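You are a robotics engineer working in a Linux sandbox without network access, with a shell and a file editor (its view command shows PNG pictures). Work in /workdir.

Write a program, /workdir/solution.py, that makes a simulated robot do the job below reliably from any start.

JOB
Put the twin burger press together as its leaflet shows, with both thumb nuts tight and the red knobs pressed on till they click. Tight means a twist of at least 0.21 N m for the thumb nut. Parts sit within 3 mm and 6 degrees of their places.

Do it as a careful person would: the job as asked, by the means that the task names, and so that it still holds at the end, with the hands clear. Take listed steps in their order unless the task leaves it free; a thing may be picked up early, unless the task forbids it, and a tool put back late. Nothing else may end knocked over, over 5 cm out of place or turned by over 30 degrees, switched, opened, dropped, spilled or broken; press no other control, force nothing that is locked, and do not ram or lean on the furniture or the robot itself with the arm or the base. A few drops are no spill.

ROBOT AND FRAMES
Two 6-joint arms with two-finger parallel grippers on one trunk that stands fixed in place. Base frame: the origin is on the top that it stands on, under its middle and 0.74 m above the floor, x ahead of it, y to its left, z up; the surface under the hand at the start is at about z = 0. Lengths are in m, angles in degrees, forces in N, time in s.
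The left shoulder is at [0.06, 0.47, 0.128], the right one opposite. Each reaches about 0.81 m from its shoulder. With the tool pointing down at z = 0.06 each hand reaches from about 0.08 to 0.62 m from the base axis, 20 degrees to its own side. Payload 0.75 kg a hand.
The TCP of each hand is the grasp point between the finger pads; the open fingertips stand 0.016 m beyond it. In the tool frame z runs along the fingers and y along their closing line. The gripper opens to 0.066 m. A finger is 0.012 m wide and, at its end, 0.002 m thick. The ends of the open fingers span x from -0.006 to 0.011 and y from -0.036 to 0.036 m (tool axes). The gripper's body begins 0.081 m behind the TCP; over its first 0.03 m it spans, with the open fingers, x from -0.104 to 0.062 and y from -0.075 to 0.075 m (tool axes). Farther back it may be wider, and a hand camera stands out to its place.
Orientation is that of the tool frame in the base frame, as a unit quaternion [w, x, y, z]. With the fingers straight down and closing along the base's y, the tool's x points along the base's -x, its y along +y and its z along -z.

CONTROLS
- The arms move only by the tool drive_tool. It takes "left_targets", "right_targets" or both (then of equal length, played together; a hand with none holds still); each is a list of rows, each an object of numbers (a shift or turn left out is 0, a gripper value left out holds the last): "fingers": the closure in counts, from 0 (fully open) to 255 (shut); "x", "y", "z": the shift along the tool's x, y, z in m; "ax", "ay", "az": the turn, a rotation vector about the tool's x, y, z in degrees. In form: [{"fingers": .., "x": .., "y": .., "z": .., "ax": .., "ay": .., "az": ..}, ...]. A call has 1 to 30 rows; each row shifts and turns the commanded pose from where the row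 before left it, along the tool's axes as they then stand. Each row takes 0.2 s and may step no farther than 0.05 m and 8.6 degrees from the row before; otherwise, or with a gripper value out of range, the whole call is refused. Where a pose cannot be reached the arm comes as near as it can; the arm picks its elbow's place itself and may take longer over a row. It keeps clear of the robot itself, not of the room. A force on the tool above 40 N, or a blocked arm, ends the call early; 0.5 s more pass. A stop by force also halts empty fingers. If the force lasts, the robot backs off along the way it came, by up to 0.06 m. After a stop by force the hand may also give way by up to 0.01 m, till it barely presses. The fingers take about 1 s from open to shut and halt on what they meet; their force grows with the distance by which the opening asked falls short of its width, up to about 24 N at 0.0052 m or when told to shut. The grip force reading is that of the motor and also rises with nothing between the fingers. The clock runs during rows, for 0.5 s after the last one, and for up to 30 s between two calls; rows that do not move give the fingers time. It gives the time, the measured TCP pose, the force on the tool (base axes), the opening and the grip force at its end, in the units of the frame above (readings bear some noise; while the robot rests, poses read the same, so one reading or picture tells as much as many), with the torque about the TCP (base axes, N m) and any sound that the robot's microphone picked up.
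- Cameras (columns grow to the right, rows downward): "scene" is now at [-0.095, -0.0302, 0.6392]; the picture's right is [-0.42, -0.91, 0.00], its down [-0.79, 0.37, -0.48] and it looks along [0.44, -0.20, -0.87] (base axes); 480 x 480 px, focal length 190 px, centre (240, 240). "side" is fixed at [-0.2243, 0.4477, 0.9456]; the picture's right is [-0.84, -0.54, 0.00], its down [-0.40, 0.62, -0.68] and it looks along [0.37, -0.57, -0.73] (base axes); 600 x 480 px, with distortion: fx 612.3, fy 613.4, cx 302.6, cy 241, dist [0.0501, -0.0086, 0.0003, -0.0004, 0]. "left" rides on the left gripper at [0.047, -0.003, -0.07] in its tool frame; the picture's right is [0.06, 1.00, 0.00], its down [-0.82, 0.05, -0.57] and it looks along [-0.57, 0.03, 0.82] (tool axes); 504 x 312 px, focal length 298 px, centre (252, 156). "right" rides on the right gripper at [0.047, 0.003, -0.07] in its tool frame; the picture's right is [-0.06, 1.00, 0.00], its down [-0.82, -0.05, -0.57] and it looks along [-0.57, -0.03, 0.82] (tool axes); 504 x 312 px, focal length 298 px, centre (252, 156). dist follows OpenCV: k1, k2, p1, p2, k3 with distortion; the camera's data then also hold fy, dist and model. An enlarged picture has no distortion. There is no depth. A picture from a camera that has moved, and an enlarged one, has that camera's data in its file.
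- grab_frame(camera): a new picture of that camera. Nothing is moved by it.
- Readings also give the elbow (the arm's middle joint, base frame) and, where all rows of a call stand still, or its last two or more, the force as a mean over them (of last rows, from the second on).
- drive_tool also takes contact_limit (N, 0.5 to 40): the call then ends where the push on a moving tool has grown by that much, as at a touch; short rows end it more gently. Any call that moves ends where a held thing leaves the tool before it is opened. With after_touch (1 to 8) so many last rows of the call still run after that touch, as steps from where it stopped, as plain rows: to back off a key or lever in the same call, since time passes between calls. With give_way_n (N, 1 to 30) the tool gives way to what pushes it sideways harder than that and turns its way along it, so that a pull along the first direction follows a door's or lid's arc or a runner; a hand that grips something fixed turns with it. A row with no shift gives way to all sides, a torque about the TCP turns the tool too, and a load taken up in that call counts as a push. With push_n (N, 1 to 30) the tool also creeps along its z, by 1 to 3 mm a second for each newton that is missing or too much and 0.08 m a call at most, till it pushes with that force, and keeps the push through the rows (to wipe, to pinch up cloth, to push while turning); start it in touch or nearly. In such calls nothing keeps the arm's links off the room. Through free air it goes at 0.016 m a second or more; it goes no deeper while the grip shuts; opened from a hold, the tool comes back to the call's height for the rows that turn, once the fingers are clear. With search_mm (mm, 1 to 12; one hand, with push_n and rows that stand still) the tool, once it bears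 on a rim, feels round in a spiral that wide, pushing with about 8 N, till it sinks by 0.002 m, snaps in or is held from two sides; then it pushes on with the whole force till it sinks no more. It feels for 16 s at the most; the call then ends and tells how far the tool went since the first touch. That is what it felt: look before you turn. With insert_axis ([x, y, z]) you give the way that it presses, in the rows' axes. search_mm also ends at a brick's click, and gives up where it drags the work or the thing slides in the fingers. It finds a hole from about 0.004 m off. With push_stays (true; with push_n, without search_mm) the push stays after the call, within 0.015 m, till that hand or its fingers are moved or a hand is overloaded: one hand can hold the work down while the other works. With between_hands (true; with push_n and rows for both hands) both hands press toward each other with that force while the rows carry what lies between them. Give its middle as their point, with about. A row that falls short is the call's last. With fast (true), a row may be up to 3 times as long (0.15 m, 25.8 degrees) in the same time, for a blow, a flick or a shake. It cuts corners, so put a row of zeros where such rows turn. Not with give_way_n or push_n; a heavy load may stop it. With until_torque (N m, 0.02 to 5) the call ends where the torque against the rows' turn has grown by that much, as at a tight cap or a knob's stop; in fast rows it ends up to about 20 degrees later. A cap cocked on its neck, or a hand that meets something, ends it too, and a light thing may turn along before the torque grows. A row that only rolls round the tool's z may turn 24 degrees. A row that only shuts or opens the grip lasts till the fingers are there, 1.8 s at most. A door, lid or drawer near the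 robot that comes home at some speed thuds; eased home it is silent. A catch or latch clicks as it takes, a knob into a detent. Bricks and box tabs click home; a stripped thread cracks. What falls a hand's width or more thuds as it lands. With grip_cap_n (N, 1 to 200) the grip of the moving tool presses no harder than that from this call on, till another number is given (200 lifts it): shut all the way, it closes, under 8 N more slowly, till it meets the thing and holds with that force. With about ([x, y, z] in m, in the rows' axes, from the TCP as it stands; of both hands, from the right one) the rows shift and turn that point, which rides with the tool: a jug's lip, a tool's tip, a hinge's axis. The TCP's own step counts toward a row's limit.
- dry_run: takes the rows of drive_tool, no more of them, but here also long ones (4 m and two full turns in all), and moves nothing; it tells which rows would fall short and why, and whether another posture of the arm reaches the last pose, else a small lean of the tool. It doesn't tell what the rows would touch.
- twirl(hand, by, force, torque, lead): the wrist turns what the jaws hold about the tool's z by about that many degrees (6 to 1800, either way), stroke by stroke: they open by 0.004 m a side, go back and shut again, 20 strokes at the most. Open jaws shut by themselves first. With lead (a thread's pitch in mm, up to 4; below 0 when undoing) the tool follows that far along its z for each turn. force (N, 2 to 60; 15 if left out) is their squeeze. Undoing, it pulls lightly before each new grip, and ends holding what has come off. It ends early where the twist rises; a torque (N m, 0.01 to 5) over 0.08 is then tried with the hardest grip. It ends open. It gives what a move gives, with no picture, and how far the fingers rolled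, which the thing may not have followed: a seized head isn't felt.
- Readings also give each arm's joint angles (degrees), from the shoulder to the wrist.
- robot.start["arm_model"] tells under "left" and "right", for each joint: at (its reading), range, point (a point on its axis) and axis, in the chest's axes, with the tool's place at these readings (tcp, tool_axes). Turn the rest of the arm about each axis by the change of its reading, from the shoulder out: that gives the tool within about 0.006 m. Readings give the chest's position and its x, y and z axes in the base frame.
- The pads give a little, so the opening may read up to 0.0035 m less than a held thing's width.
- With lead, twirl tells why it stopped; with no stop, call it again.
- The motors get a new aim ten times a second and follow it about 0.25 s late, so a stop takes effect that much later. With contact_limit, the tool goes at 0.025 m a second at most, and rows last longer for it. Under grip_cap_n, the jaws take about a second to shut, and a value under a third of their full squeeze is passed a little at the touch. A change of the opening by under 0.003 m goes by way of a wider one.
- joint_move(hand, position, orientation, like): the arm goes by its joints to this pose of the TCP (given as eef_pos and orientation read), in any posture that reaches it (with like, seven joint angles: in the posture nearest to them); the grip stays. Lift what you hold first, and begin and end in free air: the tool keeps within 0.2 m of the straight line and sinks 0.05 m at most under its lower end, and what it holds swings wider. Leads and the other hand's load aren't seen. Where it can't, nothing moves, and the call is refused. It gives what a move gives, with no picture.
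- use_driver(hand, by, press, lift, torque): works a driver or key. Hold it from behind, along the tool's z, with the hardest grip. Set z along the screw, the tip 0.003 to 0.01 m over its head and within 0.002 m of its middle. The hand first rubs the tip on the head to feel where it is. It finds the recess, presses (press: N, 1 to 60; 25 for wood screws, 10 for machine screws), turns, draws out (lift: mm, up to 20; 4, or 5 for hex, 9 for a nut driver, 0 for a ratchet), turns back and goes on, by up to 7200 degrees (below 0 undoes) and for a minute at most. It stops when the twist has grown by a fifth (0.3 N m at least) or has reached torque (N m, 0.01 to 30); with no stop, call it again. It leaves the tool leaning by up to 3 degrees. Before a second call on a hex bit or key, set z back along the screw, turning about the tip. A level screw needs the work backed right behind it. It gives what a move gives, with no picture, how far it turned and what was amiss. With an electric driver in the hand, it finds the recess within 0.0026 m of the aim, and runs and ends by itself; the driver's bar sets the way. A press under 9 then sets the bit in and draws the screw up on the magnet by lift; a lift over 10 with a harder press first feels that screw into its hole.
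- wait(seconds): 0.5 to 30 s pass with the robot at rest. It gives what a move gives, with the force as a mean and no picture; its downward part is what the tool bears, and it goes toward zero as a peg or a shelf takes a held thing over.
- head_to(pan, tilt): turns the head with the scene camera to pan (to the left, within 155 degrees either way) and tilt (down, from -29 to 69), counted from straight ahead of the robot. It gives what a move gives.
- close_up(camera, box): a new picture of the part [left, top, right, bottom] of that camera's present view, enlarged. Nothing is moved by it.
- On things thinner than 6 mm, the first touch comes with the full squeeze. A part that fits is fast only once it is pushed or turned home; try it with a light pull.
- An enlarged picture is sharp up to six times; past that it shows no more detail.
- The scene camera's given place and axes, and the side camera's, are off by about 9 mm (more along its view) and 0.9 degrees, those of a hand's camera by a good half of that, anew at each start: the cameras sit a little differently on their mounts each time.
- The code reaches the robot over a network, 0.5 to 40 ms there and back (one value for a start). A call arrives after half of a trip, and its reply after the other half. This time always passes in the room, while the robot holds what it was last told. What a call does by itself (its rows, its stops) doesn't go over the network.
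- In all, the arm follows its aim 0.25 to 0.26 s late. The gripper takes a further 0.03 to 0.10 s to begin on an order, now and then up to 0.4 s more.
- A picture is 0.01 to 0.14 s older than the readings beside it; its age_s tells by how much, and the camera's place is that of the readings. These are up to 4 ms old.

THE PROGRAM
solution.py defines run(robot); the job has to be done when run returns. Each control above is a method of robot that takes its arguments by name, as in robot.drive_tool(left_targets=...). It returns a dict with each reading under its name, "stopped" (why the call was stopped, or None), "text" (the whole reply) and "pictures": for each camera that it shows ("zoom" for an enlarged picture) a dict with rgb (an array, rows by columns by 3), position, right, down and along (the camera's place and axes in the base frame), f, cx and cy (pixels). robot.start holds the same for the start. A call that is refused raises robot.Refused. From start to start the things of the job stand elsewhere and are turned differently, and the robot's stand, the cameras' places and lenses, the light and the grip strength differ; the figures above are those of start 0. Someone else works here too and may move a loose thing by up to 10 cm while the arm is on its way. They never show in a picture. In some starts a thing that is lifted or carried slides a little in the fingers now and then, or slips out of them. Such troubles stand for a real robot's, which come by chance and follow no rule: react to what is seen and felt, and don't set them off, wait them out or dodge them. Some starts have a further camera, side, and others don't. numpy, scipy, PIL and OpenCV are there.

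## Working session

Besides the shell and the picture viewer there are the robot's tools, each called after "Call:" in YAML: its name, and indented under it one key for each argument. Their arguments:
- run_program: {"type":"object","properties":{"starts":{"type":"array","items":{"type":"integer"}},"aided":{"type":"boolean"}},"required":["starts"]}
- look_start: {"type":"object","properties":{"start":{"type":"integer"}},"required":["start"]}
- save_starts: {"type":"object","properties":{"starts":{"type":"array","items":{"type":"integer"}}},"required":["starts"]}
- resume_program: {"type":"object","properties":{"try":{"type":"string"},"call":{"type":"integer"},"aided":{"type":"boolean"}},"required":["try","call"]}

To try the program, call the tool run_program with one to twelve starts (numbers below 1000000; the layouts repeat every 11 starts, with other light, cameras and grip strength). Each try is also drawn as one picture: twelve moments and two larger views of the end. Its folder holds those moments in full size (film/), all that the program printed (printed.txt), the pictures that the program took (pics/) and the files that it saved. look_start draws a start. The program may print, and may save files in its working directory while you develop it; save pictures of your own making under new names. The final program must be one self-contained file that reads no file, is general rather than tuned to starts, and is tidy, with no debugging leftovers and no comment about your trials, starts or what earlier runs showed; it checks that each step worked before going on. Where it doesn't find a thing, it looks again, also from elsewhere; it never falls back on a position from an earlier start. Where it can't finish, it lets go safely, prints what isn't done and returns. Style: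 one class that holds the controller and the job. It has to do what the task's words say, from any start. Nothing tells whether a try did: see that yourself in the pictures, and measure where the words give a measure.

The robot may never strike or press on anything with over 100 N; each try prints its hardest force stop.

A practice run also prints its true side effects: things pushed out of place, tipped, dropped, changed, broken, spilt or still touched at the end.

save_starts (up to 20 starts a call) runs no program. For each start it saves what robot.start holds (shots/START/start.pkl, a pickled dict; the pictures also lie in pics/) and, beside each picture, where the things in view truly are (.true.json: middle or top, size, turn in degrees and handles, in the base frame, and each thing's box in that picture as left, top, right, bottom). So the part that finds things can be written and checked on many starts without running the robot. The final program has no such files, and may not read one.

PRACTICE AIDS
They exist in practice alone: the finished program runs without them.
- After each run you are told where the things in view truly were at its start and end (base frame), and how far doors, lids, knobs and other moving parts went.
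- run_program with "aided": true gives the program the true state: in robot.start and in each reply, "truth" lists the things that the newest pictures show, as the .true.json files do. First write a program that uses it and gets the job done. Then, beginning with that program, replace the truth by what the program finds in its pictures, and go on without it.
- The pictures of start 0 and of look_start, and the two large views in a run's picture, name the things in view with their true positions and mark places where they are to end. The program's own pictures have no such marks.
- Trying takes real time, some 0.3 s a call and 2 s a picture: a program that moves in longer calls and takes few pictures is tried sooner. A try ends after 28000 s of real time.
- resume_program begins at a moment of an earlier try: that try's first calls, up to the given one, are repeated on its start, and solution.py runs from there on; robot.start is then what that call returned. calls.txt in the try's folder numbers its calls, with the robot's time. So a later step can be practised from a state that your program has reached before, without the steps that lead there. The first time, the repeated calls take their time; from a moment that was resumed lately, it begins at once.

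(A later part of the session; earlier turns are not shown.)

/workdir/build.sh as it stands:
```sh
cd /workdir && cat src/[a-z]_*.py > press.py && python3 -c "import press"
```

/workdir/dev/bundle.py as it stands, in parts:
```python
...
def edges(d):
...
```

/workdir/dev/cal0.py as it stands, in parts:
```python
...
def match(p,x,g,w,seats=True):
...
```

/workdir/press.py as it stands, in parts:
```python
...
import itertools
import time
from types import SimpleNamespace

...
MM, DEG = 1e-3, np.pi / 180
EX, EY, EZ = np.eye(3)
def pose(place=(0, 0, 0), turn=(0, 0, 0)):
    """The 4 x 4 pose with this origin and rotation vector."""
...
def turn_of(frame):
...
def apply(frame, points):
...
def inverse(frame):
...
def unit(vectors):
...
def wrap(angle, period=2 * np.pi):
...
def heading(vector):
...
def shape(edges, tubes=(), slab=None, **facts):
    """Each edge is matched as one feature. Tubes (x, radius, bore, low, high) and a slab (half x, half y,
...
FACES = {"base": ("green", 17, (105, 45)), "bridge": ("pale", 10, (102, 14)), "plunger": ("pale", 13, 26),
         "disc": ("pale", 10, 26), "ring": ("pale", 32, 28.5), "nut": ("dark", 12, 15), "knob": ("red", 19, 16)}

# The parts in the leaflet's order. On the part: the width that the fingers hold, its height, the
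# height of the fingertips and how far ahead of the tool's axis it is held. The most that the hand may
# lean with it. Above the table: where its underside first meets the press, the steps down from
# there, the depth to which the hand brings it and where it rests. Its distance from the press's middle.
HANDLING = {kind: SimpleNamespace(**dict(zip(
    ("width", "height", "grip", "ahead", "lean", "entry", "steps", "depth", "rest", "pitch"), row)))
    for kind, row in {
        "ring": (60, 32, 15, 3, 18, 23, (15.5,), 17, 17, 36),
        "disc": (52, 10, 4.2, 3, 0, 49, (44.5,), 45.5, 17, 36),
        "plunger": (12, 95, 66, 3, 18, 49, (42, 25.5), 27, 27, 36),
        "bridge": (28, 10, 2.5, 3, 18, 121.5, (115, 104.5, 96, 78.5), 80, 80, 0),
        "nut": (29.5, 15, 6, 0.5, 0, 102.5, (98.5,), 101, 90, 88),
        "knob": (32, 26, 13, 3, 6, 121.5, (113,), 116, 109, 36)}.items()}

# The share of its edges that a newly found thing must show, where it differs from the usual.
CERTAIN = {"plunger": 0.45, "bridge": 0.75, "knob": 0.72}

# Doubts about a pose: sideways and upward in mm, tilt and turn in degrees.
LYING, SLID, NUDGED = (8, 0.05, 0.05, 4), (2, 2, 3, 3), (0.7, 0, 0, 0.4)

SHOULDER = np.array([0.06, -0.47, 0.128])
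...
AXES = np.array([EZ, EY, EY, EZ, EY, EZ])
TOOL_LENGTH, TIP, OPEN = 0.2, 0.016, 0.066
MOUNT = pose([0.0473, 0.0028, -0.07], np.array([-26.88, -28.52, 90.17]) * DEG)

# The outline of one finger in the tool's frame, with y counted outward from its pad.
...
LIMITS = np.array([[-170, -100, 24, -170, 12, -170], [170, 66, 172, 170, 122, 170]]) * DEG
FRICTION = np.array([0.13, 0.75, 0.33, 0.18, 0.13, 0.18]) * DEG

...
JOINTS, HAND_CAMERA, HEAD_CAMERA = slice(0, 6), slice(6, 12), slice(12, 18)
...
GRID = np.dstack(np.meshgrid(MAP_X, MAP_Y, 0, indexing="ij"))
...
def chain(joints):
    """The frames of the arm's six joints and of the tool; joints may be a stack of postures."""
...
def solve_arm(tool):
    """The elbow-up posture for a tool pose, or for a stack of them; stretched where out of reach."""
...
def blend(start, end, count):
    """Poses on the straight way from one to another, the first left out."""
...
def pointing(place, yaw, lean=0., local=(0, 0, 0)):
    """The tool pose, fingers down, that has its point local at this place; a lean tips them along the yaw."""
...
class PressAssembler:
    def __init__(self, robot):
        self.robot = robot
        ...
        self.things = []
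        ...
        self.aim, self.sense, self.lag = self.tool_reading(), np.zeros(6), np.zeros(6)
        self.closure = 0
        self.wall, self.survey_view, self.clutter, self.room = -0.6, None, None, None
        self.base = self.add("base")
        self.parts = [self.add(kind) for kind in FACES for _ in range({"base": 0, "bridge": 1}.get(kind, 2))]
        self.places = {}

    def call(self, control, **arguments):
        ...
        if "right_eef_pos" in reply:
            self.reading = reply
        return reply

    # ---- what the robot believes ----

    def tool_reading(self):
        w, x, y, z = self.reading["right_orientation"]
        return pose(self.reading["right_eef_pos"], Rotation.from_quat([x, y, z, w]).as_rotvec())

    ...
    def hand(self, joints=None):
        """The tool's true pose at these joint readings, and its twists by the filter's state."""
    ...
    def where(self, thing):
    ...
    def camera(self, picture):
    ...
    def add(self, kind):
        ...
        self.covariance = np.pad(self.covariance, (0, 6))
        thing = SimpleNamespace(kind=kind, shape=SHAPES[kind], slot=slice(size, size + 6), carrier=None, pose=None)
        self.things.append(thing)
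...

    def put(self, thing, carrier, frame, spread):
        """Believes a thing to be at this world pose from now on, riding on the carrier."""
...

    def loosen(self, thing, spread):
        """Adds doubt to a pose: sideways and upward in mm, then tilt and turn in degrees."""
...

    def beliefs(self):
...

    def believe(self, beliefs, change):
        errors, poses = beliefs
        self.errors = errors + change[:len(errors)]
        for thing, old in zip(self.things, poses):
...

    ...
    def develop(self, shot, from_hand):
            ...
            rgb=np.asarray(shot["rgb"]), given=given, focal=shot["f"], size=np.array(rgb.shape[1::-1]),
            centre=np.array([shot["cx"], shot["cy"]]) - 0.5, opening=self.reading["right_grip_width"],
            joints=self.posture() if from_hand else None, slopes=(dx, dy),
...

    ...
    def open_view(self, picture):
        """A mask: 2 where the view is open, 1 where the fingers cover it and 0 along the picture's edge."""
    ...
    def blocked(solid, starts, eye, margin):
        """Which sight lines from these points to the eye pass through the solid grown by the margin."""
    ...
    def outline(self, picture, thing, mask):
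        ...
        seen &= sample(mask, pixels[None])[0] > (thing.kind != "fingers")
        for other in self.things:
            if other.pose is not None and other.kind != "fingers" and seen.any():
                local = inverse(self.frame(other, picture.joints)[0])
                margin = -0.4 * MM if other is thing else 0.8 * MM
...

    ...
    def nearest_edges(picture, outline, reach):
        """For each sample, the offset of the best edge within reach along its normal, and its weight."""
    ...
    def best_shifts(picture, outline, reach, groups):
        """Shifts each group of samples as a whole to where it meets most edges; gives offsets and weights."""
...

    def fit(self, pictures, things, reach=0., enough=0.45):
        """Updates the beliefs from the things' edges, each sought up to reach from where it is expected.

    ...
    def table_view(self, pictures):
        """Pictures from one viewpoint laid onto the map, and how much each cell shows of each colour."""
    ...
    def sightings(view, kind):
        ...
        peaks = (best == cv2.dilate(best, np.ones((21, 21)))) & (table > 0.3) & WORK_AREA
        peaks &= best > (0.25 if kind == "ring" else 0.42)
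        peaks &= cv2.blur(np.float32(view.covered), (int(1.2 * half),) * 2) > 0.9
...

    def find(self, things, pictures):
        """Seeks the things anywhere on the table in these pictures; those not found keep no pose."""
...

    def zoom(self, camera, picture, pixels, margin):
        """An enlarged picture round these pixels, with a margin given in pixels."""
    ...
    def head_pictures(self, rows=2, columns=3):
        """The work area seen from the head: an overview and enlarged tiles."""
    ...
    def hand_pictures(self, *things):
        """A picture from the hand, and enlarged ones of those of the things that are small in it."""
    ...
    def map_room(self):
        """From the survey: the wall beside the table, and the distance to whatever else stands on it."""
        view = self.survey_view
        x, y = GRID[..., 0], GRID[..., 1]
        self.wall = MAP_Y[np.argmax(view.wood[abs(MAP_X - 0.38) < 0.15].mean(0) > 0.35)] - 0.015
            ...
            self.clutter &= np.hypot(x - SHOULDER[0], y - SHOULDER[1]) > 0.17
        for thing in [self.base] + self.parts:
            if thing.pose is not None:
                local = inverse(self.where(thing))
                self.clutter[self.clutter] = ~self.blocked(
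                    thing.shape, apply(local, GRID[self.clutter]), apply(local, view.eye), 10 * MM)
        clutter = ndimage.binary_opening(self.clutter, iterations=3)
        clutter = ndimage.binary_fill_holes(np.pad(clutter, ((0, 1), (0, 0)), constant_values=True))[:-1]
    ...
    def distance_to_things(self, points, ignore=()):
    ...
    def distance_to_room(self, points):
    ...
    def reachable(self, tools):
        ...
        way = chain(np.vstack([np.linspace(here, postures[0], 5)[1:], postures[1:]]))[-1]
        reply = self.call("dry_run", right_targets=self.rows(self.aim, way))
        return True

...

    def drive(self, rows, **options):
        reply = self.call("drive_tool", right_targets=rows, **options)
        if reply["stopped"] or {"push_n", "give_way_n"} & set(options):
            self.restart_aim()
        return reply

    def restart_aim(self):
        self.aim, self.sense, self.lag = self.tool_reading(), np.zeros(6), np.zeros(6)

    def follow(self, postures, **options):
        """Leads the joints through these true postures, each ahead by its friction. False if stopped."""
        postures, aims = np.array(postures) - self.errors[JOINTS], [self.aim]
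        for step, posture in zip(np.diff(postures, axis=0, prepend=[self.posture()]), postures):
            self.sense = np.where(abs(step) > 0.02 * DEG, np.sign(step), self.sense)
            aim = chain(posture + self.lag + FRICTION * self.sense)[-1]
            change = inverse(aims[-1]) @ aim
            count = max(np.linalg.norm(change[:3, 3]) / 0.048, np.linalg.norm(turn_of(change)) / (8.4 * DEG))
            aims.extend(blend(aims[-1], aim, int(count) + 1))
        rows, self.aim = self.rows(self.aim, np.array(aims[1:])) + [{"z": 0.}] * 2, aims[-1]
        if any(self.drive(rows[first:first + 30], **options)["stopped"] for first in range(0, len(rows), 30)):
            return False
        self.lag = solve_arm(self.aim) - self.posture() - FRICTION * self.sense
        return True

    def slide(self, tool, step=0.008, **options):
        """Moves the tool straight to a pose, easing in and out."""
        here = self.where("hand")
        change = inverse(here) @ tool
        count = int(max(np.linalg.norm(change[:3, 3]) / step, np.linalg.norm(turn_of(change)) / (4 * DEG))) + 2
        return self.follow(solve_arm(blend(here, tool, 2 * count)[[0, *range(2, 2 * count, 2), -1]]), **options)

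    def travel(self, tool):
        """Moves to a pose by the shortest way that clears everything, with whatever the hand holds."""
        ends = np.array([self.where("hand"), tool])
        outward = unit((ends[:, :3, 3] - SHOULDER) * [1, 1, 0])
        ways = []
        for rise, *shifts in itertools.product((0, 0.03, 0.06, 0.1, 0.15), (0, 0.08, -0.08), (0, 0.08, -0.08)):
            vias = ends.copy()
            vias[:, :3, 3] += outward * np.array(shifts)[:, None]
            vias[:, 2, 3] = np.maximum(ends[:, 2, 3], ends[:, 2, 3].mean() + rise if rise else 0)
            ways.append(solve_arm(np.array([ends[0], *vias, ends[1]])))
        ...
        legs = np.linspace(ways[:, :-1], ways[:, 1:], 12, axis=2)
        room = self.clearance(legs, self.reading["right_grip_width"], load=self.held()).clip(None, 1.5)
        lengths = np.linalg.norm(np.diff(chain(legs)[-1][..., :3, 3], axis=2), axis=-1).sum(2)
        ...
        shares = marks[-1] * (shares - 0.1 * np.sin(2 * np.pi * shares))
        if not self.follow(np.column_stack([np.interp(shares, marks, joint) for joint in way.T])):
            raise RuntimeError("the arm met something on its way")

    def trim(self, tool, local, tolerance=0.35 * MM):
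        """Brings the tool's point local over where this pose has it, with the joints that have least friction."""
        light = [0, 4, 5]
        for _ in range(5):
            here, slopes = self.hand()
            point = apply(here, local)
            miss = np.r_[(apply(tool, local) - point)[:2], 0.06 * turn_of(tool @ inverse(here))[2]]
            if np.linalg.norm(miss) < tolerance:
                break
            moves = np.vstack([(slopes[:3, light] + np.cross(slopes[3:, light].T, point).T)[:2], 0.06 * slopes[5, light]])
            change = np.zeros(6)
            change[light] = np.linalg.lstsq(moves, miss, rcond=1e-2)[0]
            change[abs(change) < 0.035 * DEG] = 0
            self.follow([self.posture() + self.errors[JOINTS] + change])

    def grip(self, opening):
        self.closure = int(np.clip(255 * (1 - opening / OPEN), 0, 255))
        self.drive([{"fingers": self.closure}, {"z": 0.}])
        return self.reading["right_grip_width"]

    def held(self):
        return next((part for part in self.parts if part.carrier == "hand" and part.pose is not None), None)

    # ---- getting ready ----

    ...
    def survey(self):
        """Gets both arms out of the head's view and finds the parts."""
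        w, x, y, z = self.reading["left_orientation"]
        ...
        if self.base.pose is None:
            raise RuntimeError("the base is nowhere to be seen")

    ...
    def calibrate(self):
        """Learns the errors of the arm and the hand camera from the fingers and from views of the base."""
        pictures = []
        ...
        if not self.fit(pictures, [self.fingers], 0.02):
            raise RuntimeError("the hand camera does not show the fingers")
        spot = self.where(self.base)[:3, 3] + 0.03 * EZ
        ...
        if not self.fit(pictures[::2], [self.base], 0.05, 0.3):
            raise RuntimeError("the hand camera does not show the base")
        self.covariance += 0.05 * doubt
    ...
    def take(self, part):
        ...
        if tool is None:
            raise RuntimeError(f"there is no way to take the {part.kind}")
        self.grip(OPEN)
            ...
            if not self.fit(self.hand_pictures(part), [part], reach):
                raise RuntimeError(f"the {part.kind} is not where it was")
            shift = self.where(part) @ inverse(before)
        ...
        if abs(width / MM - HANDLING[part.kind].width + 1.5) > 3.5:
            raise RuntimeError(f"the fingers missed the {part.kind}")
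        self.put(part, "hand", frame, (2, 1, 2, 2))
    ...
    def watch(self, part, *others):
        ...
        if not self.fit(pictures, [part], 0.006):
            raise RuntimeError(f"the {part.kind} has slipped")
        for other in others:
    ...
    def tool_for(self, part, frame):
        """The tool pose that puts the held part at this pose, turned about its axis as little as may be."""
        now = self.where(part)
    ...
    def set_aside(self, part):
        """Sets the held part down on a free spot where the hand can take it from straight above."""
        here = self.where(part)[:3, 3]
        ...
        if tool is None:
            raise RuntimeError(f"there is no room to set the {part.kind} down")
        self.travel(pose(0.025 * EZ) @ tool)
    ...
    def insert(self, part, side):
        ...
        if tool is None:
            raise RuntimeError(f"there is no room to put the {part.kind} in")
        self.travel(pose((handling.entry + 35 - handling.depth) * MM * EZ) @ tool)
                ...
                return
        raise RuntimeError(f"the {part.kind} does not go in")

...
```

```bash
cd /workdir; cp -r src src_v1; python3 - <<'EOF'
import re
def sub(path,old,new,count=1):
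    s=open(path).read();assert old in s,(path,old[:60]);open(path,'w').write(s.replace(old,new,count))
a='src/a_head.py'
sub(a,'import time\n','')
s=open(a).read()
i=s.index('# The parts in the leaflet');j=s.index('# The share of its edges')
s=s[:i]+'''# The parts in the leaflet's order. On the part: the width that the fingers hold, its height, the
# height of the fingertips and how far ahead of the tool's axis it is held. The most that the hand may
# lean with it. For its underside, above the table: where it must pass into a narrow fit, the depth to
# which the hand brings it and where it rests. Its distance from the press's middle, and the kind of
# part that it goes into or onto where that is loose itself.
HANDLING = {kind: SimpleNamespace(**dict(zip(
    ("width", "height", "grip", "ahead", "lean", "gates", "depth", "rest", "pitch", "mate"), row)))
    for kind, row in {
        "ring": (60, 32, 15, 3, 18, (23,), 17, 17, 36, None),
        "disc": (52, 10, 4.2, 3, 0, (49,), 45.2, 17, 36, "ring"),
        "plunger": (12, 95, 66, 3, 18, (49,), 27, 27, 36, "ring"),
        "bridge": (28, 10, 2.5, 3, 18, (121.5, 108), 80, 80, 0, None),
        "nut": (29.5, 15, 6.5, 0.5, 0, (102.3,), 98.5, 90, 88, None),
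        "knob": (32, 26, 13, 3, 6, (121.5,), 115, 111.5, 36, "plunger")}.items()}
STEPS = [(kind, side) for kind, handling in HANDLING.items() for side in ((1, -1) if handling.pitch else (0,))]

# The nuts' thread pitch in mm and the twist asked for in N m; the push that counts as a touch in N.
THREAD, TWIST, TOUCH = 1.25, 0.3, 5

'''+s[j:]
s=s.replace('''CERTAIN = {"plunger": 0.45, "bridge": 0.75, "knob": 0.72}''','''CERTAIN = {"base": 0.55, "ring": 0.62, "disc": 0.62, "plunger": 0.45, "bridge": 0.75, "nut": 0.62, "knob": 0.72}''')
s=s.replace("# The share of its edges that a newly found thing must show, where it differs from the usual.","# The share of its edges that a newly found thing must show.")
s=s.replace("LYING, SLID, NUDGED = (8, 0.05, 0.05, 4), (2, 2, 3, 3), (0.7, 0, 0, 0.4)","LYING, NUDGED, SLID, ASKEW = (8, 0.05, 0.05, 4), (0.8, 0, 0, 0.5), (2, 2, 3, 3), (6, 6, 10, 8)")
s=s.replace("FRICTION = np.array([0.13, 0.75, 0.33, 0.18, 0.13, 0.18]) * DEG","FRICTION = np.array([0.13, 0.8, 0.36, 0.16, 0.22, 0.18]) * DEG")
open(a,'w').write(s)

b='src/b_est.py'
sub(b,'''        self.closure = 0
        self.wall, self.survey_view, self.clutter, self.room = -0.6, None, None, None
''','''        self.heard = ""
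        self.wall, self.first_survey, self.clutter, self.room = -0.6, None, None, None
''')
sub(b,'''[self.add(kind) for kind in FACES for _ in range({"base": 0, "bridge": 1}.get(kind, 2))]
        self.places = {}''','''[self.add(kind) for kind in FACES for step in STEPS if step[0] == kind]
        self.fitted = {}''')
sub(b,'''            self.reading = reply
        return reply''','''            self.reading = reply
        self.heard += str(reply.get("heard", ""))
        return reply''')
sub(b,'''    def tool_reading(self):
        w, x, y, z = self.reading["right_orientation"]
        return pose(self.reading["right_eef_pos"], Rotation''','''    def tool_reading(self, hand="right"):
        w, x, y, z = self.reading[hand + "_orientation"]
        return pose(self.reading[hand + "_eef_pos"], Rotation''')
sub(b,'''slot=slice(size, size + 6), carrier=None, pose=None)''','''slot=slice(size, size + 6), carrier=None, pose=None,
                                last_seen=None)''')
sub(b,'''    def loosen(self''','''    def forget(self, thing):
        if thing.pose is not None:
            thing.last_seen, thing.carrier, thing.pose = self.where(thing), None, None

    def known(self):
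        """The base and the parts, as far as their poses are known."""
        return [thing for thing in [self.base] + self.parts
                if thing.pose is not None and (thing.carrier is not self.base or self.base.pose is not None)]

    def held(self):
        return next((part for part in self.parts if part.carrier == "hand"), None)

    def loosen(self''')
sub(b,'''        for other in self.things:
            if other.pose is not None and other.kind != "fingers" and seen.any():
''','''        for other in self.known():
            if seen.any():
''')
s=open(b).read()
i=s.index('    def fit(self')
s=s[:i]+'''    def match(self, pictures, thing, reach):
        """Moves the beliefs to where the thing's edges show, each sought up to reach from where it is expected.

        Returns the share of the expected edges that show, and the covariance that goes with the result.
        """
        start, change = self.beliefs(), np.zeros(len(self.covariance))
        stages = [("whole", reach)]
        stages += [("features", window * MM) for window in (14, 10, 7, 5, 3.5, 2.5) if window * MM < reach / 2]
        stages += [("samples", window * MM) for window in (1.6, 1.2, 0.9, 0.7, 0.5, 0.5)]
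        masks = [self.open_view(picture) for picture in pictures]
        for stage, window in stages:
            rows, found = [], np.zeros((2, 8))
            for picture, mask in zip(pictures, masks):
                outline = self.outline(picture, thing, mask)
                if len(outline.scale) < 6:
                    continue
                if stage == "samples":
                    offsets, weights = self.nearest_edges(picture, outline, window)
                    found += [np.bincount(outline.features, hits, 8) for hits in (weights > 0.25, None)]
                else:
                    offsets, weights = self.best_shifts(picture, outline, window, outline.features * (stage != "whole"))
                noise = np.hypot(0.4 * MM if stage == "samples" else window / 5, 1.5 * outline.scale)
                rows.append((outline.slopes, offsets + outline.slopes @ change, weights / noise ** 2,
                             np.maximum(window / 4, outline.scale)))
            if not rows:
                return 0, self.covariance
            slopes, offsets, weights, slack = (np.concatenate(column) for column in zip(*rows))
            trust = weights
            for _ in range(4):
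                information = slopes.T @ (slopes * trust[:, None])
                posterior = np.linalg.solve(np.eye(len(change)) + self.covariance @ information, self.covariance)
                change = posterior @ (slopes.T @ (trust * offsets))
                trust = weights / (1 + ((offsets - slopes @ change) / slack) ** 2)
            self.believe(start, change)
        counts = np.minimum(found[1], 25)
        share = (counts * found[0] / np.maximum(found[1], 1)).sum() / max(counts.sum(), 20)
        return share, (posterior + posterior.T) / 2

    def fit(self, pictures, thing, reach, enough=0.65):
        """Takes over the match if the thing shows enough of its edges, and tells whether it did."""
        start = self.beliefs()
        share, covariance = self.match(pictures, thing, reach)
        if share >= enough:
            self.covariance = covariance
        else:
            self.believe(start)
        return share >= enough

    def follow_up(self, pictures, thing, *doubts):
        """Fits a thing that may have moved, with one doubt after the other till it shows."""
        for doubt in doubts:
            covariance = self.covariance.copy()
            self.loosen(thing, doubt)
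            if self.fit(pictures, thing, (2.5 + 2 * doubt[0]) * MM):
                return True
            self.covariance = covariance
        return False

    def guess(self, pictures, thing, carrier, frames, doubt, enough=0.7):
        """Fits the thing from the likeliest of these world poses; it is forgotten if none shows."""
        shares, reach = [], (2.5 + 2 * doubt[0]) * MM
        for frame in frames:
            self.put(thing, carrier, frame, doubt)
            start = self.beliefs()
            shares.append(self.match(pictures, thing, reach)[0])
            self.believe(start)
        self.put(thing, carrier, frames[int(np.argmax(shares))], doubt)
        if not self.fit(pictures, thing, reach, enough):
            self.forget(thing)
        return thing.pose is not None

'''
s=s.replace('''    def believe(self, beliefs, change):
        errors, poses = beliefs
''','''    def believe(self, beliefs, change=None):
        errors, poses = beliefs
        change = np.zeros(len(self.covariance)) if change is None else change
''')
open(b,'w').write(s)

c='src/c_find.py'
s=open(c).read()
i=s.index('    def find(self');j=s.index('    def zoom(')
s=s[:i]+'''    def missing(self):
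        return [thing for thing in [self.base] + self.parts if thing.pose is None]

    def find(self, pictures):
        """Seeks the missing things anywhere on the table in these pictures; True if none is left."""
        view, sightings = self.table_view(pictures), {}
        for thing in self.missing():
            if thing.kind not in sightings:
                sightings[thing.kind] = self.sightings(view, thing.kind)
            while thing.pose is None and sightings[thing.kind]:
                frame = sightings[thing.kind].pop(0)
                if thing.last_seen is not None and frame[:3, 0] @ thing.last_seen[:3, 0] < 0:
                    frame = frame @ pose(turn=np.pi * EZ)
                if self.distance_to_things(frame[:3, 3] + 5 * MM * EZ) > 2 * MM:
                    self.put(thing, None, frame, LYING)
                    if not self.fit(pictures, thing, 8 * MM, CERTAIN[thing.kind]):
                        thing.pose = None
        return not self.missing()

    def covered_by(self, thing, eye, margin):
        """The cells of the map that a thing hides from this eye."""
        frame = self.where(thing)
        cells = np.linalg.norm(GRID - frame[:3, 3], axis=-1) < 0.25
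        cells[cells] = self.blocked(thing.shape, apply(inverse(frame), GRID[cells]), apply(inverse(frame), eye), margin)
        return cells

    def table_unchanged(self):
        """Forgets the things in whose place the head now sees bare table; True if there is none."""
        view, gone = self.table_view(self.head_pictures(1, 1)[1:]), []
        for thing in self.known():
            if thing.carrier is None:
                wood = view.wood[self.covered_by(thing, view.eye, -1 * MM)]
                gone += [thing] * int(wood.sum() > 0.6 * len(wood))
        for thing in gone:
            self.forget(thing)
        return not gone

'''+s[j:]
s=s.replace('''        view = self.survey_view
''','''        view = self.table_view(self.first_survey)
''')
s=s.replace('''        for thing in [self.base] + self.parts:
            if thing.pose is not None:
                local = inverse(self.where(thing))
                self.clutter[self.clutter] = ~self.blocked(
                    thing.shape, apply(local, GRID[self.clutter]), apply(local, view.eye), 10 * MM)
''','''        for thing in self.known():
            if thing.carrier is None:
                self.clutter &= ~self.covered_by(thing, view.eye, 10 * MM)
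''')
s=s.replace("peaks &= best > (0.25 if kind == \"ring\" else 0.42)","peaks &= best > (0.25 if kind in (\"ring\", \"base\") else 0.42)")
open(c,'w').write(s)

d='src/d_move.py'
sub(d,'''        for thing in [self.base] + self.parts:
            if thing.pose is None or thing.carrier == "hand" or any''','''        for thing in self.known():
            if thing.carrier == "hand" or any''')
sub(d,'''        reply = self.call("dry_run", right_targets=self.rows(self.aim, way))
        return True''','''        return "fall short" not in self.call("dry_run", right_targets=self.rows(self.aim, way))["text"]''')
s=open(d).read()
i=s.index('    def drive(self');j=s.index('    def travel(')
s=s[:i]+'''    def drive(self, rows, **options):
        """Plays rows on the right arm; a call that is cut short is a setback."""
        reply = self.call("drive_tool", right_targets=rows, **options)
        if reply["stopped"] or "out of reach" in reply["text"] or options:
            self.restart_aim()
        if reply["stopped"]:
            raise RuntimeError(f"the arm stopped: {reply['stopped']}")

    def restart_aim(self):
        self.aim, self.sense, self.lag = self.tool_reading(), np.zeros(6), np.zeros(6)

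    def follow(self, postures):
        """Leads the joints through these true postures, each ahead by its friction."""
        postures, aims = np.array(postures) - self.errors[JOINTS], [self.aim]
        for step, posture in zip(np.diff(postures, axis=0, prepend=[self.posture()]), postures):
            self.sense = np.where(abs(step) > 0.02 * DEG, np.sign(step), self.sense)
            aim = chain(posture + self.lag + FRICTION * self.sense)[-1]
            change = inverse(aims[-1]) @ aim
            count = max(np.linalg.norm(change[:3, 3]) / 0.048, np.linalg.norm(turn_of(change)) / (8.4 * DEG))
            aims.extend(blend(aims[-1], aim, int(count) + 1))
        rows, self.aim = self.rows(self.aim, np.array(aims[1:])) + [STILL] * 2, aims[-1]
        for first in range(0, len(rows), 30):
            self.drive(rows[first:first + 30])
        self.lag = solve_arm(self.aim) - self.posture() - FRICTION * self.sense
        if abs(self.lag).max() > 12 * DEG:
            self.restart_aim()
            raise RuntimeError("the arm did not get where it was sent")

    def relax(self):
        """Stops leading the joints, so that the tool stays where it is even when it is shaken."""
        self.sense = np.zeros(6)
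        self.follow([self.posture() + self.errors[JOINTS]])

    def slide(self, tool, step=0.008):
        """Moves the tool straight to a pose, easing in and out."""
        here = self.where("hand")
        change = inverse(here) @ tool
        count = int(max(np.linalg.norm(change[:3, 3]) / step, np.linalg.norm(turn_of(change)) / (4 * DEG))) + 1
        self.follow(solve_arm(blend(here, tool, 2 * count)[[*range(0, 2 * count, 2), -1]]))

    def rise(self, height):
        self.slide(pose(height * EZ) @ self.where("hand"))

    def pressing(self):
        return self.reading.get("right_mean force", self.reading["right_contact_force"])[2] > TOUCH

    def creep(self, tool, step, up=EZ):
        """Lowers the tool to a pose in short steps, aiming afresh at each, till it is there or bears on something.

        Returns the way that is left.
        """
        gap = (self.where("hand") - tool)[:3, 3] @ up
        for _ in range(int(gap / step) + 5):
            if gap < 0.7 * MM:
                break
            stride = min(gap, step)
            self.slide(pose((gap - stride) * up) @ tool, 0.0025)
            before, gap = gap, (self.where("hand") - tool)[:3, 3] @ up
            if self.pressing() and before - gap < 0.5 * stride:
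                break
        return gap

'''+s[j:]
i=s.index('        if not self.follow(np.column_stack')
s=s[:i]+'''        self.follow(np.column_stack([np.interp(shares, marks, joint) for joint in way.T]))

    def trim(self, tool, local, tolerance, lever=0.):
        """Brings the tool's point local over where this pose has it, with the joints that have least friction.

        With a lever, the turn about the upright counts as much as it shifts a point that far out.
        """
        light = [0, 4, 5] if lever else [0, 4]
        for _ in range(7):
            here, slopes = self.hand()
            point = apply(here, local)
            miss = np.r_[(apply(tool, local) - point)[:2], lever * turn_of(tool @ inverse(here))[2]]
            if np.linalg.norm(miss) < tolerance:
                break
            shifts = slopes[:3, light] + np.cross(slopes[3:, light].T, point).T
            change = np.zeros(6)
            change[light] = 0.8 * np.linalg.lstsq(np.vstack([shifts[:2], lever * slopes[5, light]]), miss, rcond=1e-2)[0]
            change[abs(change) < 0.035 * DEG] = 0
            self.follow([self.posture() + self.errors[JOINTS] + change])

    def grip(self, opening):
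        self.drive([{"fingers": int(np.clip(255 * (1 - opening / OPEN), 0, 255))}, STILL])

    def opening(self):
        return self.reading["right_grip_width"]

'''
s=s.replace('self.clearance(legs, self.reading["right_grip_width"], load','self.clearance(legs, self.opening(), load')
open(d,'w').write(s)
sub(a,'TOOL_LENGTH, TIP, OPEN = 0.2, 0.016, 0.066\n','TOOL_LENGTH, TIP, OPEN = 0.2, 0.016, 0.066\nSTILL = {"z": 0.}\n')
sub(b,'opening=self.reading["right_grip_width"]','opening=self.opening()')
EOF
cat > src/e_job.py <<'EOF'
    # ---- looking round ----

    def clear_left_arm(self):
        left = self.tool_reading("left")
        if left[1, 3] < 0.4:
            aside = pose([0.3 - left[0, 3], 0.47 - left[1, 3], max(0.26 - left[2, 3], 0)]) @ left
            self.call("drive_tool", left_targets=self.rows(left, blend(left, aside, 24)))

    def park(self):
        self.travel(pointing([0.34, -0.44, 0.27], 0))

    def viewpoint(self, spot, distance, turn=0., lean=0.):
        """A clear pose, near this turn and lean, from which the hand camera sees the spot between the fingers."""
        options = list(itertools.product(np.arange(-180, 180, 20) * DEG, np.arange(-30, 31, 10) * DEG, (0, 0.05)))
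        yaw = heading(spot - SHOULDER) + turn
        tools = [pointing(spot, yaw + round_by, tip, [0.025 - 0.3 * (distance + more), 0, distance + more])
                 for round_by, tip, more in options]
        costs = np.array([abs(round_by) + 3 * abs(tip - lean) + 10 * more for round_by, tip, more in options])
        return self.choose(tools, costs, OPEN, [0, 0, -0.01], load=self.held())

    def look_at(self, spot, distance, turn=0., lean=0.):
        """Takes the hand camera to a viewpoint; False if there is none."""
        tool = self.viewpoint(spot, distance, turn, lean)
        if tool is not None:
            self.travel(tool)
        return tool is not None

    def sweep(self, wanted):
        """Passes the hand camera over the table till the wanted things are found."""
        spots = [np.array([x, y, 0]) for y in (-0.52, -0.28, -0.04) for x in (0.2, 0.42)] + [np.array([0.06, -0.24, 0])]
        for turn in 0, np.pi / 2:
            hints = [thing.last_seen[:3, 3] * [1, 1, 0] for thing in wanted if thing.last_seen is not None]
            for spot in hints + spots:
                if all(thing.pose is not None for thing in wanted):
                    return
                if self.look_at(spot, 0.24, turn):
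                    self.find(self.hand_pictures())

    def search(self):
        """Finds whatever is missing or has been moved, with the head and then with the hand camera."""
        self.park()
        self.table_unchanged()
        if self.missing() and not self.find(self.head_pictures()):
            self.sweep(self.missing())
        self.map_room()
        if self.base.pose is None:
            raise RuntimeError("the base is nowhere to be seen")

    def survey(self):
        """Gets both arms out of the head's view and finds the parts."""
        self.clear_left_arm()
        self.park()
        self.call("head_to", pan=-30, tilt=54)
        self.first_survey = self.head_pictures()
        self.find(self.first_survey)
        self.map_room()

    def calibrate(self):
        """Learns the errors of the arm and the hand camera from the fingers and from views of the base."""
        pictures = []
        for opening in 0.024, OPEN:
            self.grip(opening)
            pictures.append(self.zoom("right", self.hand_pictures()[0], np.array([[120, 40], [385, 195]]), 0))
        if not self.fit(pictures, self.fingers, 0.02, 0.45):
            raise RuntimeError("the hand camera does not show the fingers")
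        spot, pictures = self.where(self.base)[:3, 3] + 0.03 * EZ, []
        for turn, lean in (-140, 0), (-70, 15), (0, -15), (0, 20), (70, -10), (140, 0):
            if self.look_at(spot, 0.19, turn * DEG, lean * DEG):
                pictures += self.hand_pictures()
                pictures.append(self.zoom("right", pictures[-1], np.array([[115, 0], [390, 170]]), 0))
        doubt = self.covariance.copy()
        if not self.fit(pictures[::2], self.base, 0.05, 0.6):
            self.forget(self.base)
            raise RuntimeError("the hand camera does not show the base")
        self.covariance += 0.05 * doubt
        self.fit(pictures, self.base, 0.011)
        self.clutter = None
        self.map_room()

    # ---- taking a part and putting it down ----

    @staticmethod
    def gape(part, spare=18):
        return min(OPEN, (HANDLING[part.kind].width + spare) * MM)

    @staticmethod
    def overhang(part):
        """How far a part stands above the fingertips that hold it."""
        return (HANDLING[part.kind].height - HANDLING[part.kind].grip) * MM

    def grasp_for(self, part):
        """The best pose in which to take a part."""
        frame, handling = self.where(part), HANDLING[part.kind]
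        radial = heading(frame[:3, 3] - SHOULDER)
        yaws = radial + np.arange(-170, 171, 10) * DEG
        if part.kind == "bridge":
            yaws = heading(frame[:3, 0]) + np.array([0, np.pi])
        options = list(itertools.product(yaws, np.arange(-36, 37, 6) * DEG))
        tools = [pointing(apply(frame, (handling.grip + 4 * abs(np.sin(lean))) * MM * EZ), yaw, lean,
                          [handling.ahead * MM, 0, TIP]) for yaw, lean in options]
        costs = np.array([0.15 * abs(wrap(yaw - radial)) + 3 * abs(lean) + 2 * (abs(lean) > handling.lean * DEG + 1e-3)
                          for yaw, lean in options])
        retreats = [-tool[:3, 2] * (self.overhang(part) + 0.055) for tool in tools]
        tool = self.choose(tools, costs, self.gape(part), retreats, [part])
        if tool is None:
            raise RuntimeError(f"there is no way to take the {part.kind}")
        return tool

    def sight(self, part, tool):
        """Looks at a part and returns the tool pose, shifted by as much as the part has."""
        before = self.where(part)
        if not self.follow_up(self.hand_pictures(part), part, LYING if part.carrier is None else SLID):
            self.forget(part)
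            raise RuntimeError(f"the {part.kind} is not where it was")
        after = self.where(part)
        return (after @ inverse(before) if part.kind == "bridge" else pose((after - before)[:3, 3])) @ tool

    def reach_for(self, part):
        """Brings the open fingers round a part, looking at it on the way."""
        self.grip(OPEN)
        for _ in range(3):
            planned = self.grasp_for(part)
            self.travel(planned @ pose(-(self.overhang(part) + 0.055) * EZ))
            tool = self.sight(part, planned)
            if not self.table_unchanged():
                raise RuntimeError("something has been moved")
            if np.linalg.norm((tool - planned)[:3, 3]) < 0.009:
                break
        above = pose(-(self.overhang(part) + 0.01) * EZ)
        self.slide(tool @ above)
        tool = self.sight(part, tool)
        self.grip(self.gape(part))
        self.creep(tool @ above @ pose(0.005 * EZ), 0.006, -tool[:3, 2])
        self.trim(tool @ above, TIP * EZ, 1 * MM, 0.03 * (part.kind == "bridge"))
        if self.creep(tool, max(0.005, self.overhang(part) / 3), -tool[:3, 2]) > 2.5 * MM:
            raise RuntimeError(f"the fingers met something at the {part.kind}")

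    def close_on(self, part):
        frame = self.where(part)
        self.grip(0)
        if abs(self.opening() / MM - HANDLING[part.kind].width + 1.2) > 3:
            self.forget(part)
            raise RuntimeError(f"the fingers missed the {part.kind}")
        self.put(part, "hand", frame, (2, 1, 2, 2))
        part.pose[1, 3] = 0

    def take(self, part):
        self.reach_for(part)
        self.close_on(part)
        self.slide(self.where("hand") @ pose(-0.03 * EZ))
        self.watch(part)

    def watch(self, part, *others):
        """Measures how the hand holds a part; gives the pictures, which show the others too."""
        pictures = self.hand_pictures(part, *others)
        if self.opening() < 3 * MM or not self.follow_up(pictures, part, SLID, ASKEW):
            raise RuntimeError(f"the {part.kind} has slipped")
        return pictures

    def held_badly(self, part):
        """Whether the part sits in the fingers so that they cannot bring it to its place."""
        handling = HANDLING[part.kind]
        lean = np.arccos(min(-part.pose[2, 2], 1))
        tips = apply(inverse(part.pose), [part.pose[0, 3], 0, TIP])[2]
        too_low = part.kind == "disc" and tips < 2.6 * MM
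        return lean > (handling.lean + 4) * DEG or too_low or abs(part.pose[0, 3] - handling.ahead * MM) > 0.3 * handling.width * MM + 0.02 * (part.kind == "bridge") + 0.02 * abs(np.sin(lean)) * handling.grip / 20

    def tool_for(self, part, frame):
        """The tool pose that puts the held part at this pose, turned about its axis as little as may be."""
        spin = heading((inverse(frame) @ self.where(part))[:3, 0])
        if part.kind == "bridge":
            spin = np.pi * np.round(spin / np.pi)
        return frame @ pose(turn=spin * EZ) @ inverse(part.pose)

    def release_for(self, part, frame, rise):
        """The best tool pose in which to set the held part at this pose, coming down from rise above it."""
        spins = np.array([0, np.pi]) if part.kind == "bridge" else np.arange(0, 360, 10) * DEG
        tools = np.array([frame @ pose(turn=spin * EZ) @ inverse(part.pose) for spin in spins])
        inward = unit((self.where(self.base)[:3, 3] - frame[:3, 3]) * [1, 1, 0]) * (part.kind != "bridge")
        costs = 0.2 * abs(solve_arm(tools)[:, 5]) + 0.6 * tools[:, :3, 0] @ inward
        return self.choose(tools, costs, self.gape(part, 12), rise * EZ)

    def let_go(self, part, carrier):
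        """Opens the fingers, once they no longer press, and leaves the part to the carrier."""
        for _ in range(5):
            if self.pressing():
                self.rise(0.001)
        frame = self.where(part)
        self.relax()
        self.grip(self.gape(part, 12))
        self.put(part, carrier, frame, (1, 1, 1, 1))

    def free_spots(self, part):
        """Places on the table with room for the part and the hand, the best first."""
        spots = np.array([SHOULDER * [1, 1, 0] + radius * np.array([np.cos(angle), np.sin(angle), 0])
                          for radius in np.arange(0.26, 0.5, 0.02) for angle in np.arange(-9, 95, 4) * DEG])
        yaws = heading((spots - SHOULDER).T) + np.pi / 2
        frames = [pose(spot, yaw * EZ) for spot, yaw in zip(spots, yaws)]
        points = np.array([apply(frame, part.shape.edges[::5, :3] * [1, 1, 0] + 0.008 * EZ) for frame in frames])
        free = np.minimum(self.distance_to_things(points), self.distance_to_room(points)).min(1)
        costs = np.linalg.norm(spots - self.where(part)[:3, 3], axis=1) - 10 * free.clip(None, 0.055)
        return [frames[index] for index in np.argsort(costs)[:12]]

    def set_aside(self, part):
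        """Sets the held part down on a free spot where the hand can take it from straight above."""
        for frame in self.free_spots(part):
            tool = self.release_for(part, frame, 0.03)
            if tool is not None:
                break
        else:
            raise RuntimeError(f"there is no room to set the {part.kind} down")
        self.travel(pose(0.025 * EZ) @ tool)
        self.follow_up(self.hand_pictures(part), part, SLID, ASKEW)
        self.creep(self.tool_for(part, frame), 0.006)
        self.let_go(part, None)
        self.rise(self.overhang(part) + 0.035)
        frame = self.where(part)
        self.put(part, None, pose(frame[:3, 3] * [1, 1, 0], heading(frame[:3, 0]) * EZ), LYING)

    # ---- putting the press together ----

    def place_of(self, kind, side, height=None):
        """The pose of a part at its place, or over it with its underside at this height in mm."""
        handling = HANDLING[kind]
        height = handling.rest if height is None else height
        return self.where(self.base) @ pose(np.array([handling.pitch * side, 0, height]) * MM)

    def miss(self, part, frame):
        """How far the part is beside and above this pose, and how much it is tilted against it."""
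        local = inverse(frame) @ self.where(part)
        beside = np.hypot(*local[:2, 3]) + (0.088 * abs(local[1, 0]) if part.kind == "bridge" else 0)
        return beside, local[2, 3], np.arccos(min(abs(local[2, 2]), 1))

    def in_place(self, part, side, height=None):
        """Whether the part is at its place, or on its way there and no higher than this."""
        if part is None or part.pose is None:
            return False
        beside, above, tilt = self.miss(part, self.place_of(part.kind, side, height))
        return beside < 3 * MM and -12 * MM < above < 2 * MM and tilt < 5.5 * DEG

    def line_up(self, part, side):
        """Measures the held part, the base and the part that takes it."""
        mate = self.fitted.get((HANDLING[part.kind].mate, side))
        pictures = self.watch(part, *[mate] * (mate is not None))
        if not self.follow_up(pictures, self.base, NUDGED, LYING):
            self.forget(self.base)
            raise RuntimeError("the base is not where it was")
        if mate is not None:
            self.follow_up(pictures, mate, NUDGED)
        if self.held_badly(part):
            raise RuntimeError(f"the {part.kind} has shifted in the fingers")

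    def insert(self, part, side):
        """Carries the held part over its place and lowers it in; where it catches, lifts it and aims again."""
        handling = HANDLING[part.kind]
        mate = self.fitted.get((handling.mate, side))

        def goal(height, centred=False):
            frame = self.place_of(part.kind, side, height)
            if mate is not None and not centred:
                frame[:2, 3] = apply(self.where(mate), HANDLING[mate.kind].height * MM * EZ)[:2]
            return self.tool_for(part, frame)

        hover = (max(handling.gates[0] + 35, 115) - handling.depth) * MM
        tool = self.release_for(part, self.place_of(part.kind, side, handling.depth), hover)
        if tool is None:
            raise RuntimeError(f"there is no room to put the {part.kind} in")
        self.travel(pose(hover * EZ) @ tool)
        self.line_up(part, side)
        self.slide(goal(handling.gates[0] + 12))
        self.line_up(part, side)
        for attempt in range(6):
            dither = pose(0.7 * MM * (attempt > 1) * np.array([np.cos(attempt * np.pi / 2), np.sin(attempt * np.pi / 2), 0]))
            for gate in handling.gates:
                if self.where(part)[2, 3] > gate * MM:
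                    self.creep(dither @ goal(gate + 2), 0.005)
                    self.trim(dither @ goal(gate + 2), part.pose[:3, 3], 0.55 * MM, 0.06 * (part.kind == "bridge"))
                    if self.creep(dither @ goal(max(gate - 4, handling.depth)), 0.003) > 2 * MM:
                        break
            else:
                self.creep(goal(handling.depth, part.kind == "plunger"), 0.006)
            self.line_up(part, side)
            if self.in_place(part, side, handling.depth):
                return
            caught = min([gate for gate in handling.gates if (gate + 3) * MM > self.where(part)[2, 3]] or handling.gates[:1])
            for _ in range(3):
                if self.where(part)[2, 3] < (caught + 3) * MM:
                    self.slide(goal(caught + 8))
            self.line_up(part, side)
        raise RuntimeError(f"the {part.kind} does not go in")

    def check_on_press(self, part, side, *frames):
        """Measures the base and a part that was left on it, be it at its place or near one of these poses."""
        self.put(part, self.base, (frames or [self.place_of(part.kind, side)])[0], SLID)
        pictures = self.hand_pictures(part)
        self.follow_up(pictures, self.base, (2, 0, 0, 2))
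        return self.guess(pictures, part, self.base, [self.place_of(part.kind, side), *frames], SLID, 0.65)

    def tighten(self, nut, side):
        """Runs a nut down its stud, setting the fingers anew between runs, till it is down and tight."""
        handling, tight = HANDLING["nut"], False
        for _ in range(9):
            frame = self.where(nut)
            self.rise(0.012)
            self.grip(self.gape(nut))
            if not self.check_on_press(nut, side, frame, pose(-0.003 * EZ) @ frame) or not self.in_place(nut, side, 101):
                raise RuntimeError("the nut is not on its stud")
            height = self.miss(nut, self.place_of("nut", side, 0))[1] / MM
            if tight and height < handling.rest + 1.2:
                return
            tool = pointing(self.place_of("nut", side, height + handling.grip + 1)[:3, 3], 0, 0, TIP * EZ)
            tool = tool @ pose(turn=heading((inverse(tool) @ self.where("hand"))[:3, 0]) * EZ)
            self.creep(pose(0.002 * EZ) @ tool, 0.006)
            self.trim(tool, TIP * EZ, 0.7 * MM)
            self.creep(tool, 0.002)
            self.relax()
            sign = -1 if tight else 1
            reply = self.call("twirl", hand="right", by=360 if tight else 720, force=15, torque=TWIST, lead=THREAD) if not tight else \
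                self.call("twirl", hand="right", by=-360, force=24, lead=-THREAD)
            self.restart_aim()
            tight = sign > 0 and "torque asked for" in reply["text"]
        raise RuntimeError("the nut does not come tight")

    def press_on(self, knob):
        """Presses the held knob down till it clicks."""
        for force in 22, 30:
            if "snap" not in self.heard and "click" not in self.heard:
                self.drive([STILL] * 14, push_n=force)
        self.watch(knob)

    def fit_part(self, kind, side, part):
        """Does one step with this part, going on from wherever the part is now."""
        handling = HANDLING[kind]
        if part.carrier == "hand" or not self.in_place(part, side, None if kind == "disc" else handling.depth):
            if part.carrier != "hand":
                self.take(part)
            if self.held_badly(part):
                self.set_aside(part)
                self.take(part)
            self.heard = ""
            self.insert(part, side)
        elif kind in ("nut", "knob"):
            self.reach_for(part)
            if kind == "knob":
                self.close_on(part)
        if part.carrier == "hand":
            if kind == "knob":
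                self.press_on(part)
            self.let_go(part, self.base)
        if kind == "nut":
            self.tighten(part, side)
        frame = self.where(part)
        self.rise(self.overhang(part) + 0.03)
        if not self.check_on_press(part, side, frame) or not self.in_place(part, side):
            raise RuntimeError(f"the {kind} does not sit at its place")

    def recover(self, side, part, regrip):
        """After a setback: gets the hand clear, and finds out where everything is."""
        self.drive([STILL] * 4)
        if self.held() is not None and self.opening() < 3 * MM:
            self.forget(self.held())
        if self.held() is None:
            self.grip(OPEN if part is None else max(self.opening(), self.gape(part, 12)))
        self.rise(max(0.16 - self.where("hand")[2, 3], 0.02))
        if self.held() is None:
            self.grip(OPEN)
        if part is not None and part.pose is None and self.base.pose is not None:
            self.seek_on_press(part, side)
        self.search()
        if self.held() is not None and regrip:
            self.set_aside(part)

    def seek_on_press(self, part, side):
        """Looks whether a part that was lost over its place has come to rest there."""
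        handling = HANDLING[part.kind]
        place = self.place_of(part.kind, side)
        if part.last_seen is None or np.linalg.norm((part.last_seen - place)[:2, 3]) > 0.04:
            return
        frames = [self.place_of(part.kind, side, height) for height in (handling.rest, handling.depth, *handling.gates)]
        for turn in 0, np.pi / 2:
            if part.pose is None and self.look_at(place[:3, 3] + handling.height * MM * EZ, 0.08, turn):
                self.put(part, self.base, place, ASKEW)
                pictures = self.hand_pictures(part)
                if not self.guess(pictures, part, self.base, frames, SLID):
                    self.guess(pictures, part, self.base, frames, ASKEW)

    def choose_part(self, kind, side):
        """The nearest loose part of this kind."""
        loose = [part for part in self.known() if part.kind == kind and part.carrier is None]
        if not loose:
            raise RuntimeError(f"no {kind} is to be seen")
        return min(loose, key=lambda part: np.linalg.norm((self.where(part) - self.place_of(kind, side))[:3, 3]))

    def do_step(self, kind, side):
        """Fits one part, with several attempts."""
        part = None
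        for attempt in range(7):
            try:
                if attempt:
                    self.recover(side, part, attempt % 2 == 0)
                if part is None or part.carrier is None:
                    part = self.choose_part(kind, side)
                self.fit_part(kind, side, part)
                self.fitted[kind, side] = part
                return
            except (RuntimeError, self.robot.Refused) as setback:
                print(f"Setback with a {kind}: {setback}.")
        raise RuntimeError(f"the {kind} could not be fitted")

    def get_ready(self):
        self.survey()
        for attempt in range(3):
            try:
                if self.base.pose is None:
                    self.search()
                self.calibrate()
                if self.missing():
                    self.search()
                return
            except RuntimeError as setback:
                print(f"Setback: {setback}.")
        raise RuntimeError("the robot could not find its bearings")

    def withdraw(self):
        """Puts down whatever the hand holds and takes the hand away."""
        try:
            if self.held() is not None:
                self.rise(max(0.16 - self.where("hand")[2, 3], 0.02))
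                self.set_aside(self.held())
            self.grip(OPEN)
            self.park()
        except (RuntimeError, self.robot.Refused) as setback:
            print(f"The hand could not withdraw: {setback}.")

    def assemble(self):
        try:
            self.get_ready()
            for kind, side in STEPS:
                self.do_step(kind, side)
        except (RuntimeError, self.robot.Refused) as setback:
            print(f"Giving up: {setback}.")
        self.withdraw()
        left = [kind for kind, side in STEPS if (kind, side) not in self.fitted]
        print(f"Not fitted: {', '.join(left)}." if left else "The press is put together.")


def run(robot):
    PressAssembler(robot).assemble()
EOF
sh build.sh; wc -l press.py
```

```text
1321 press.py
```

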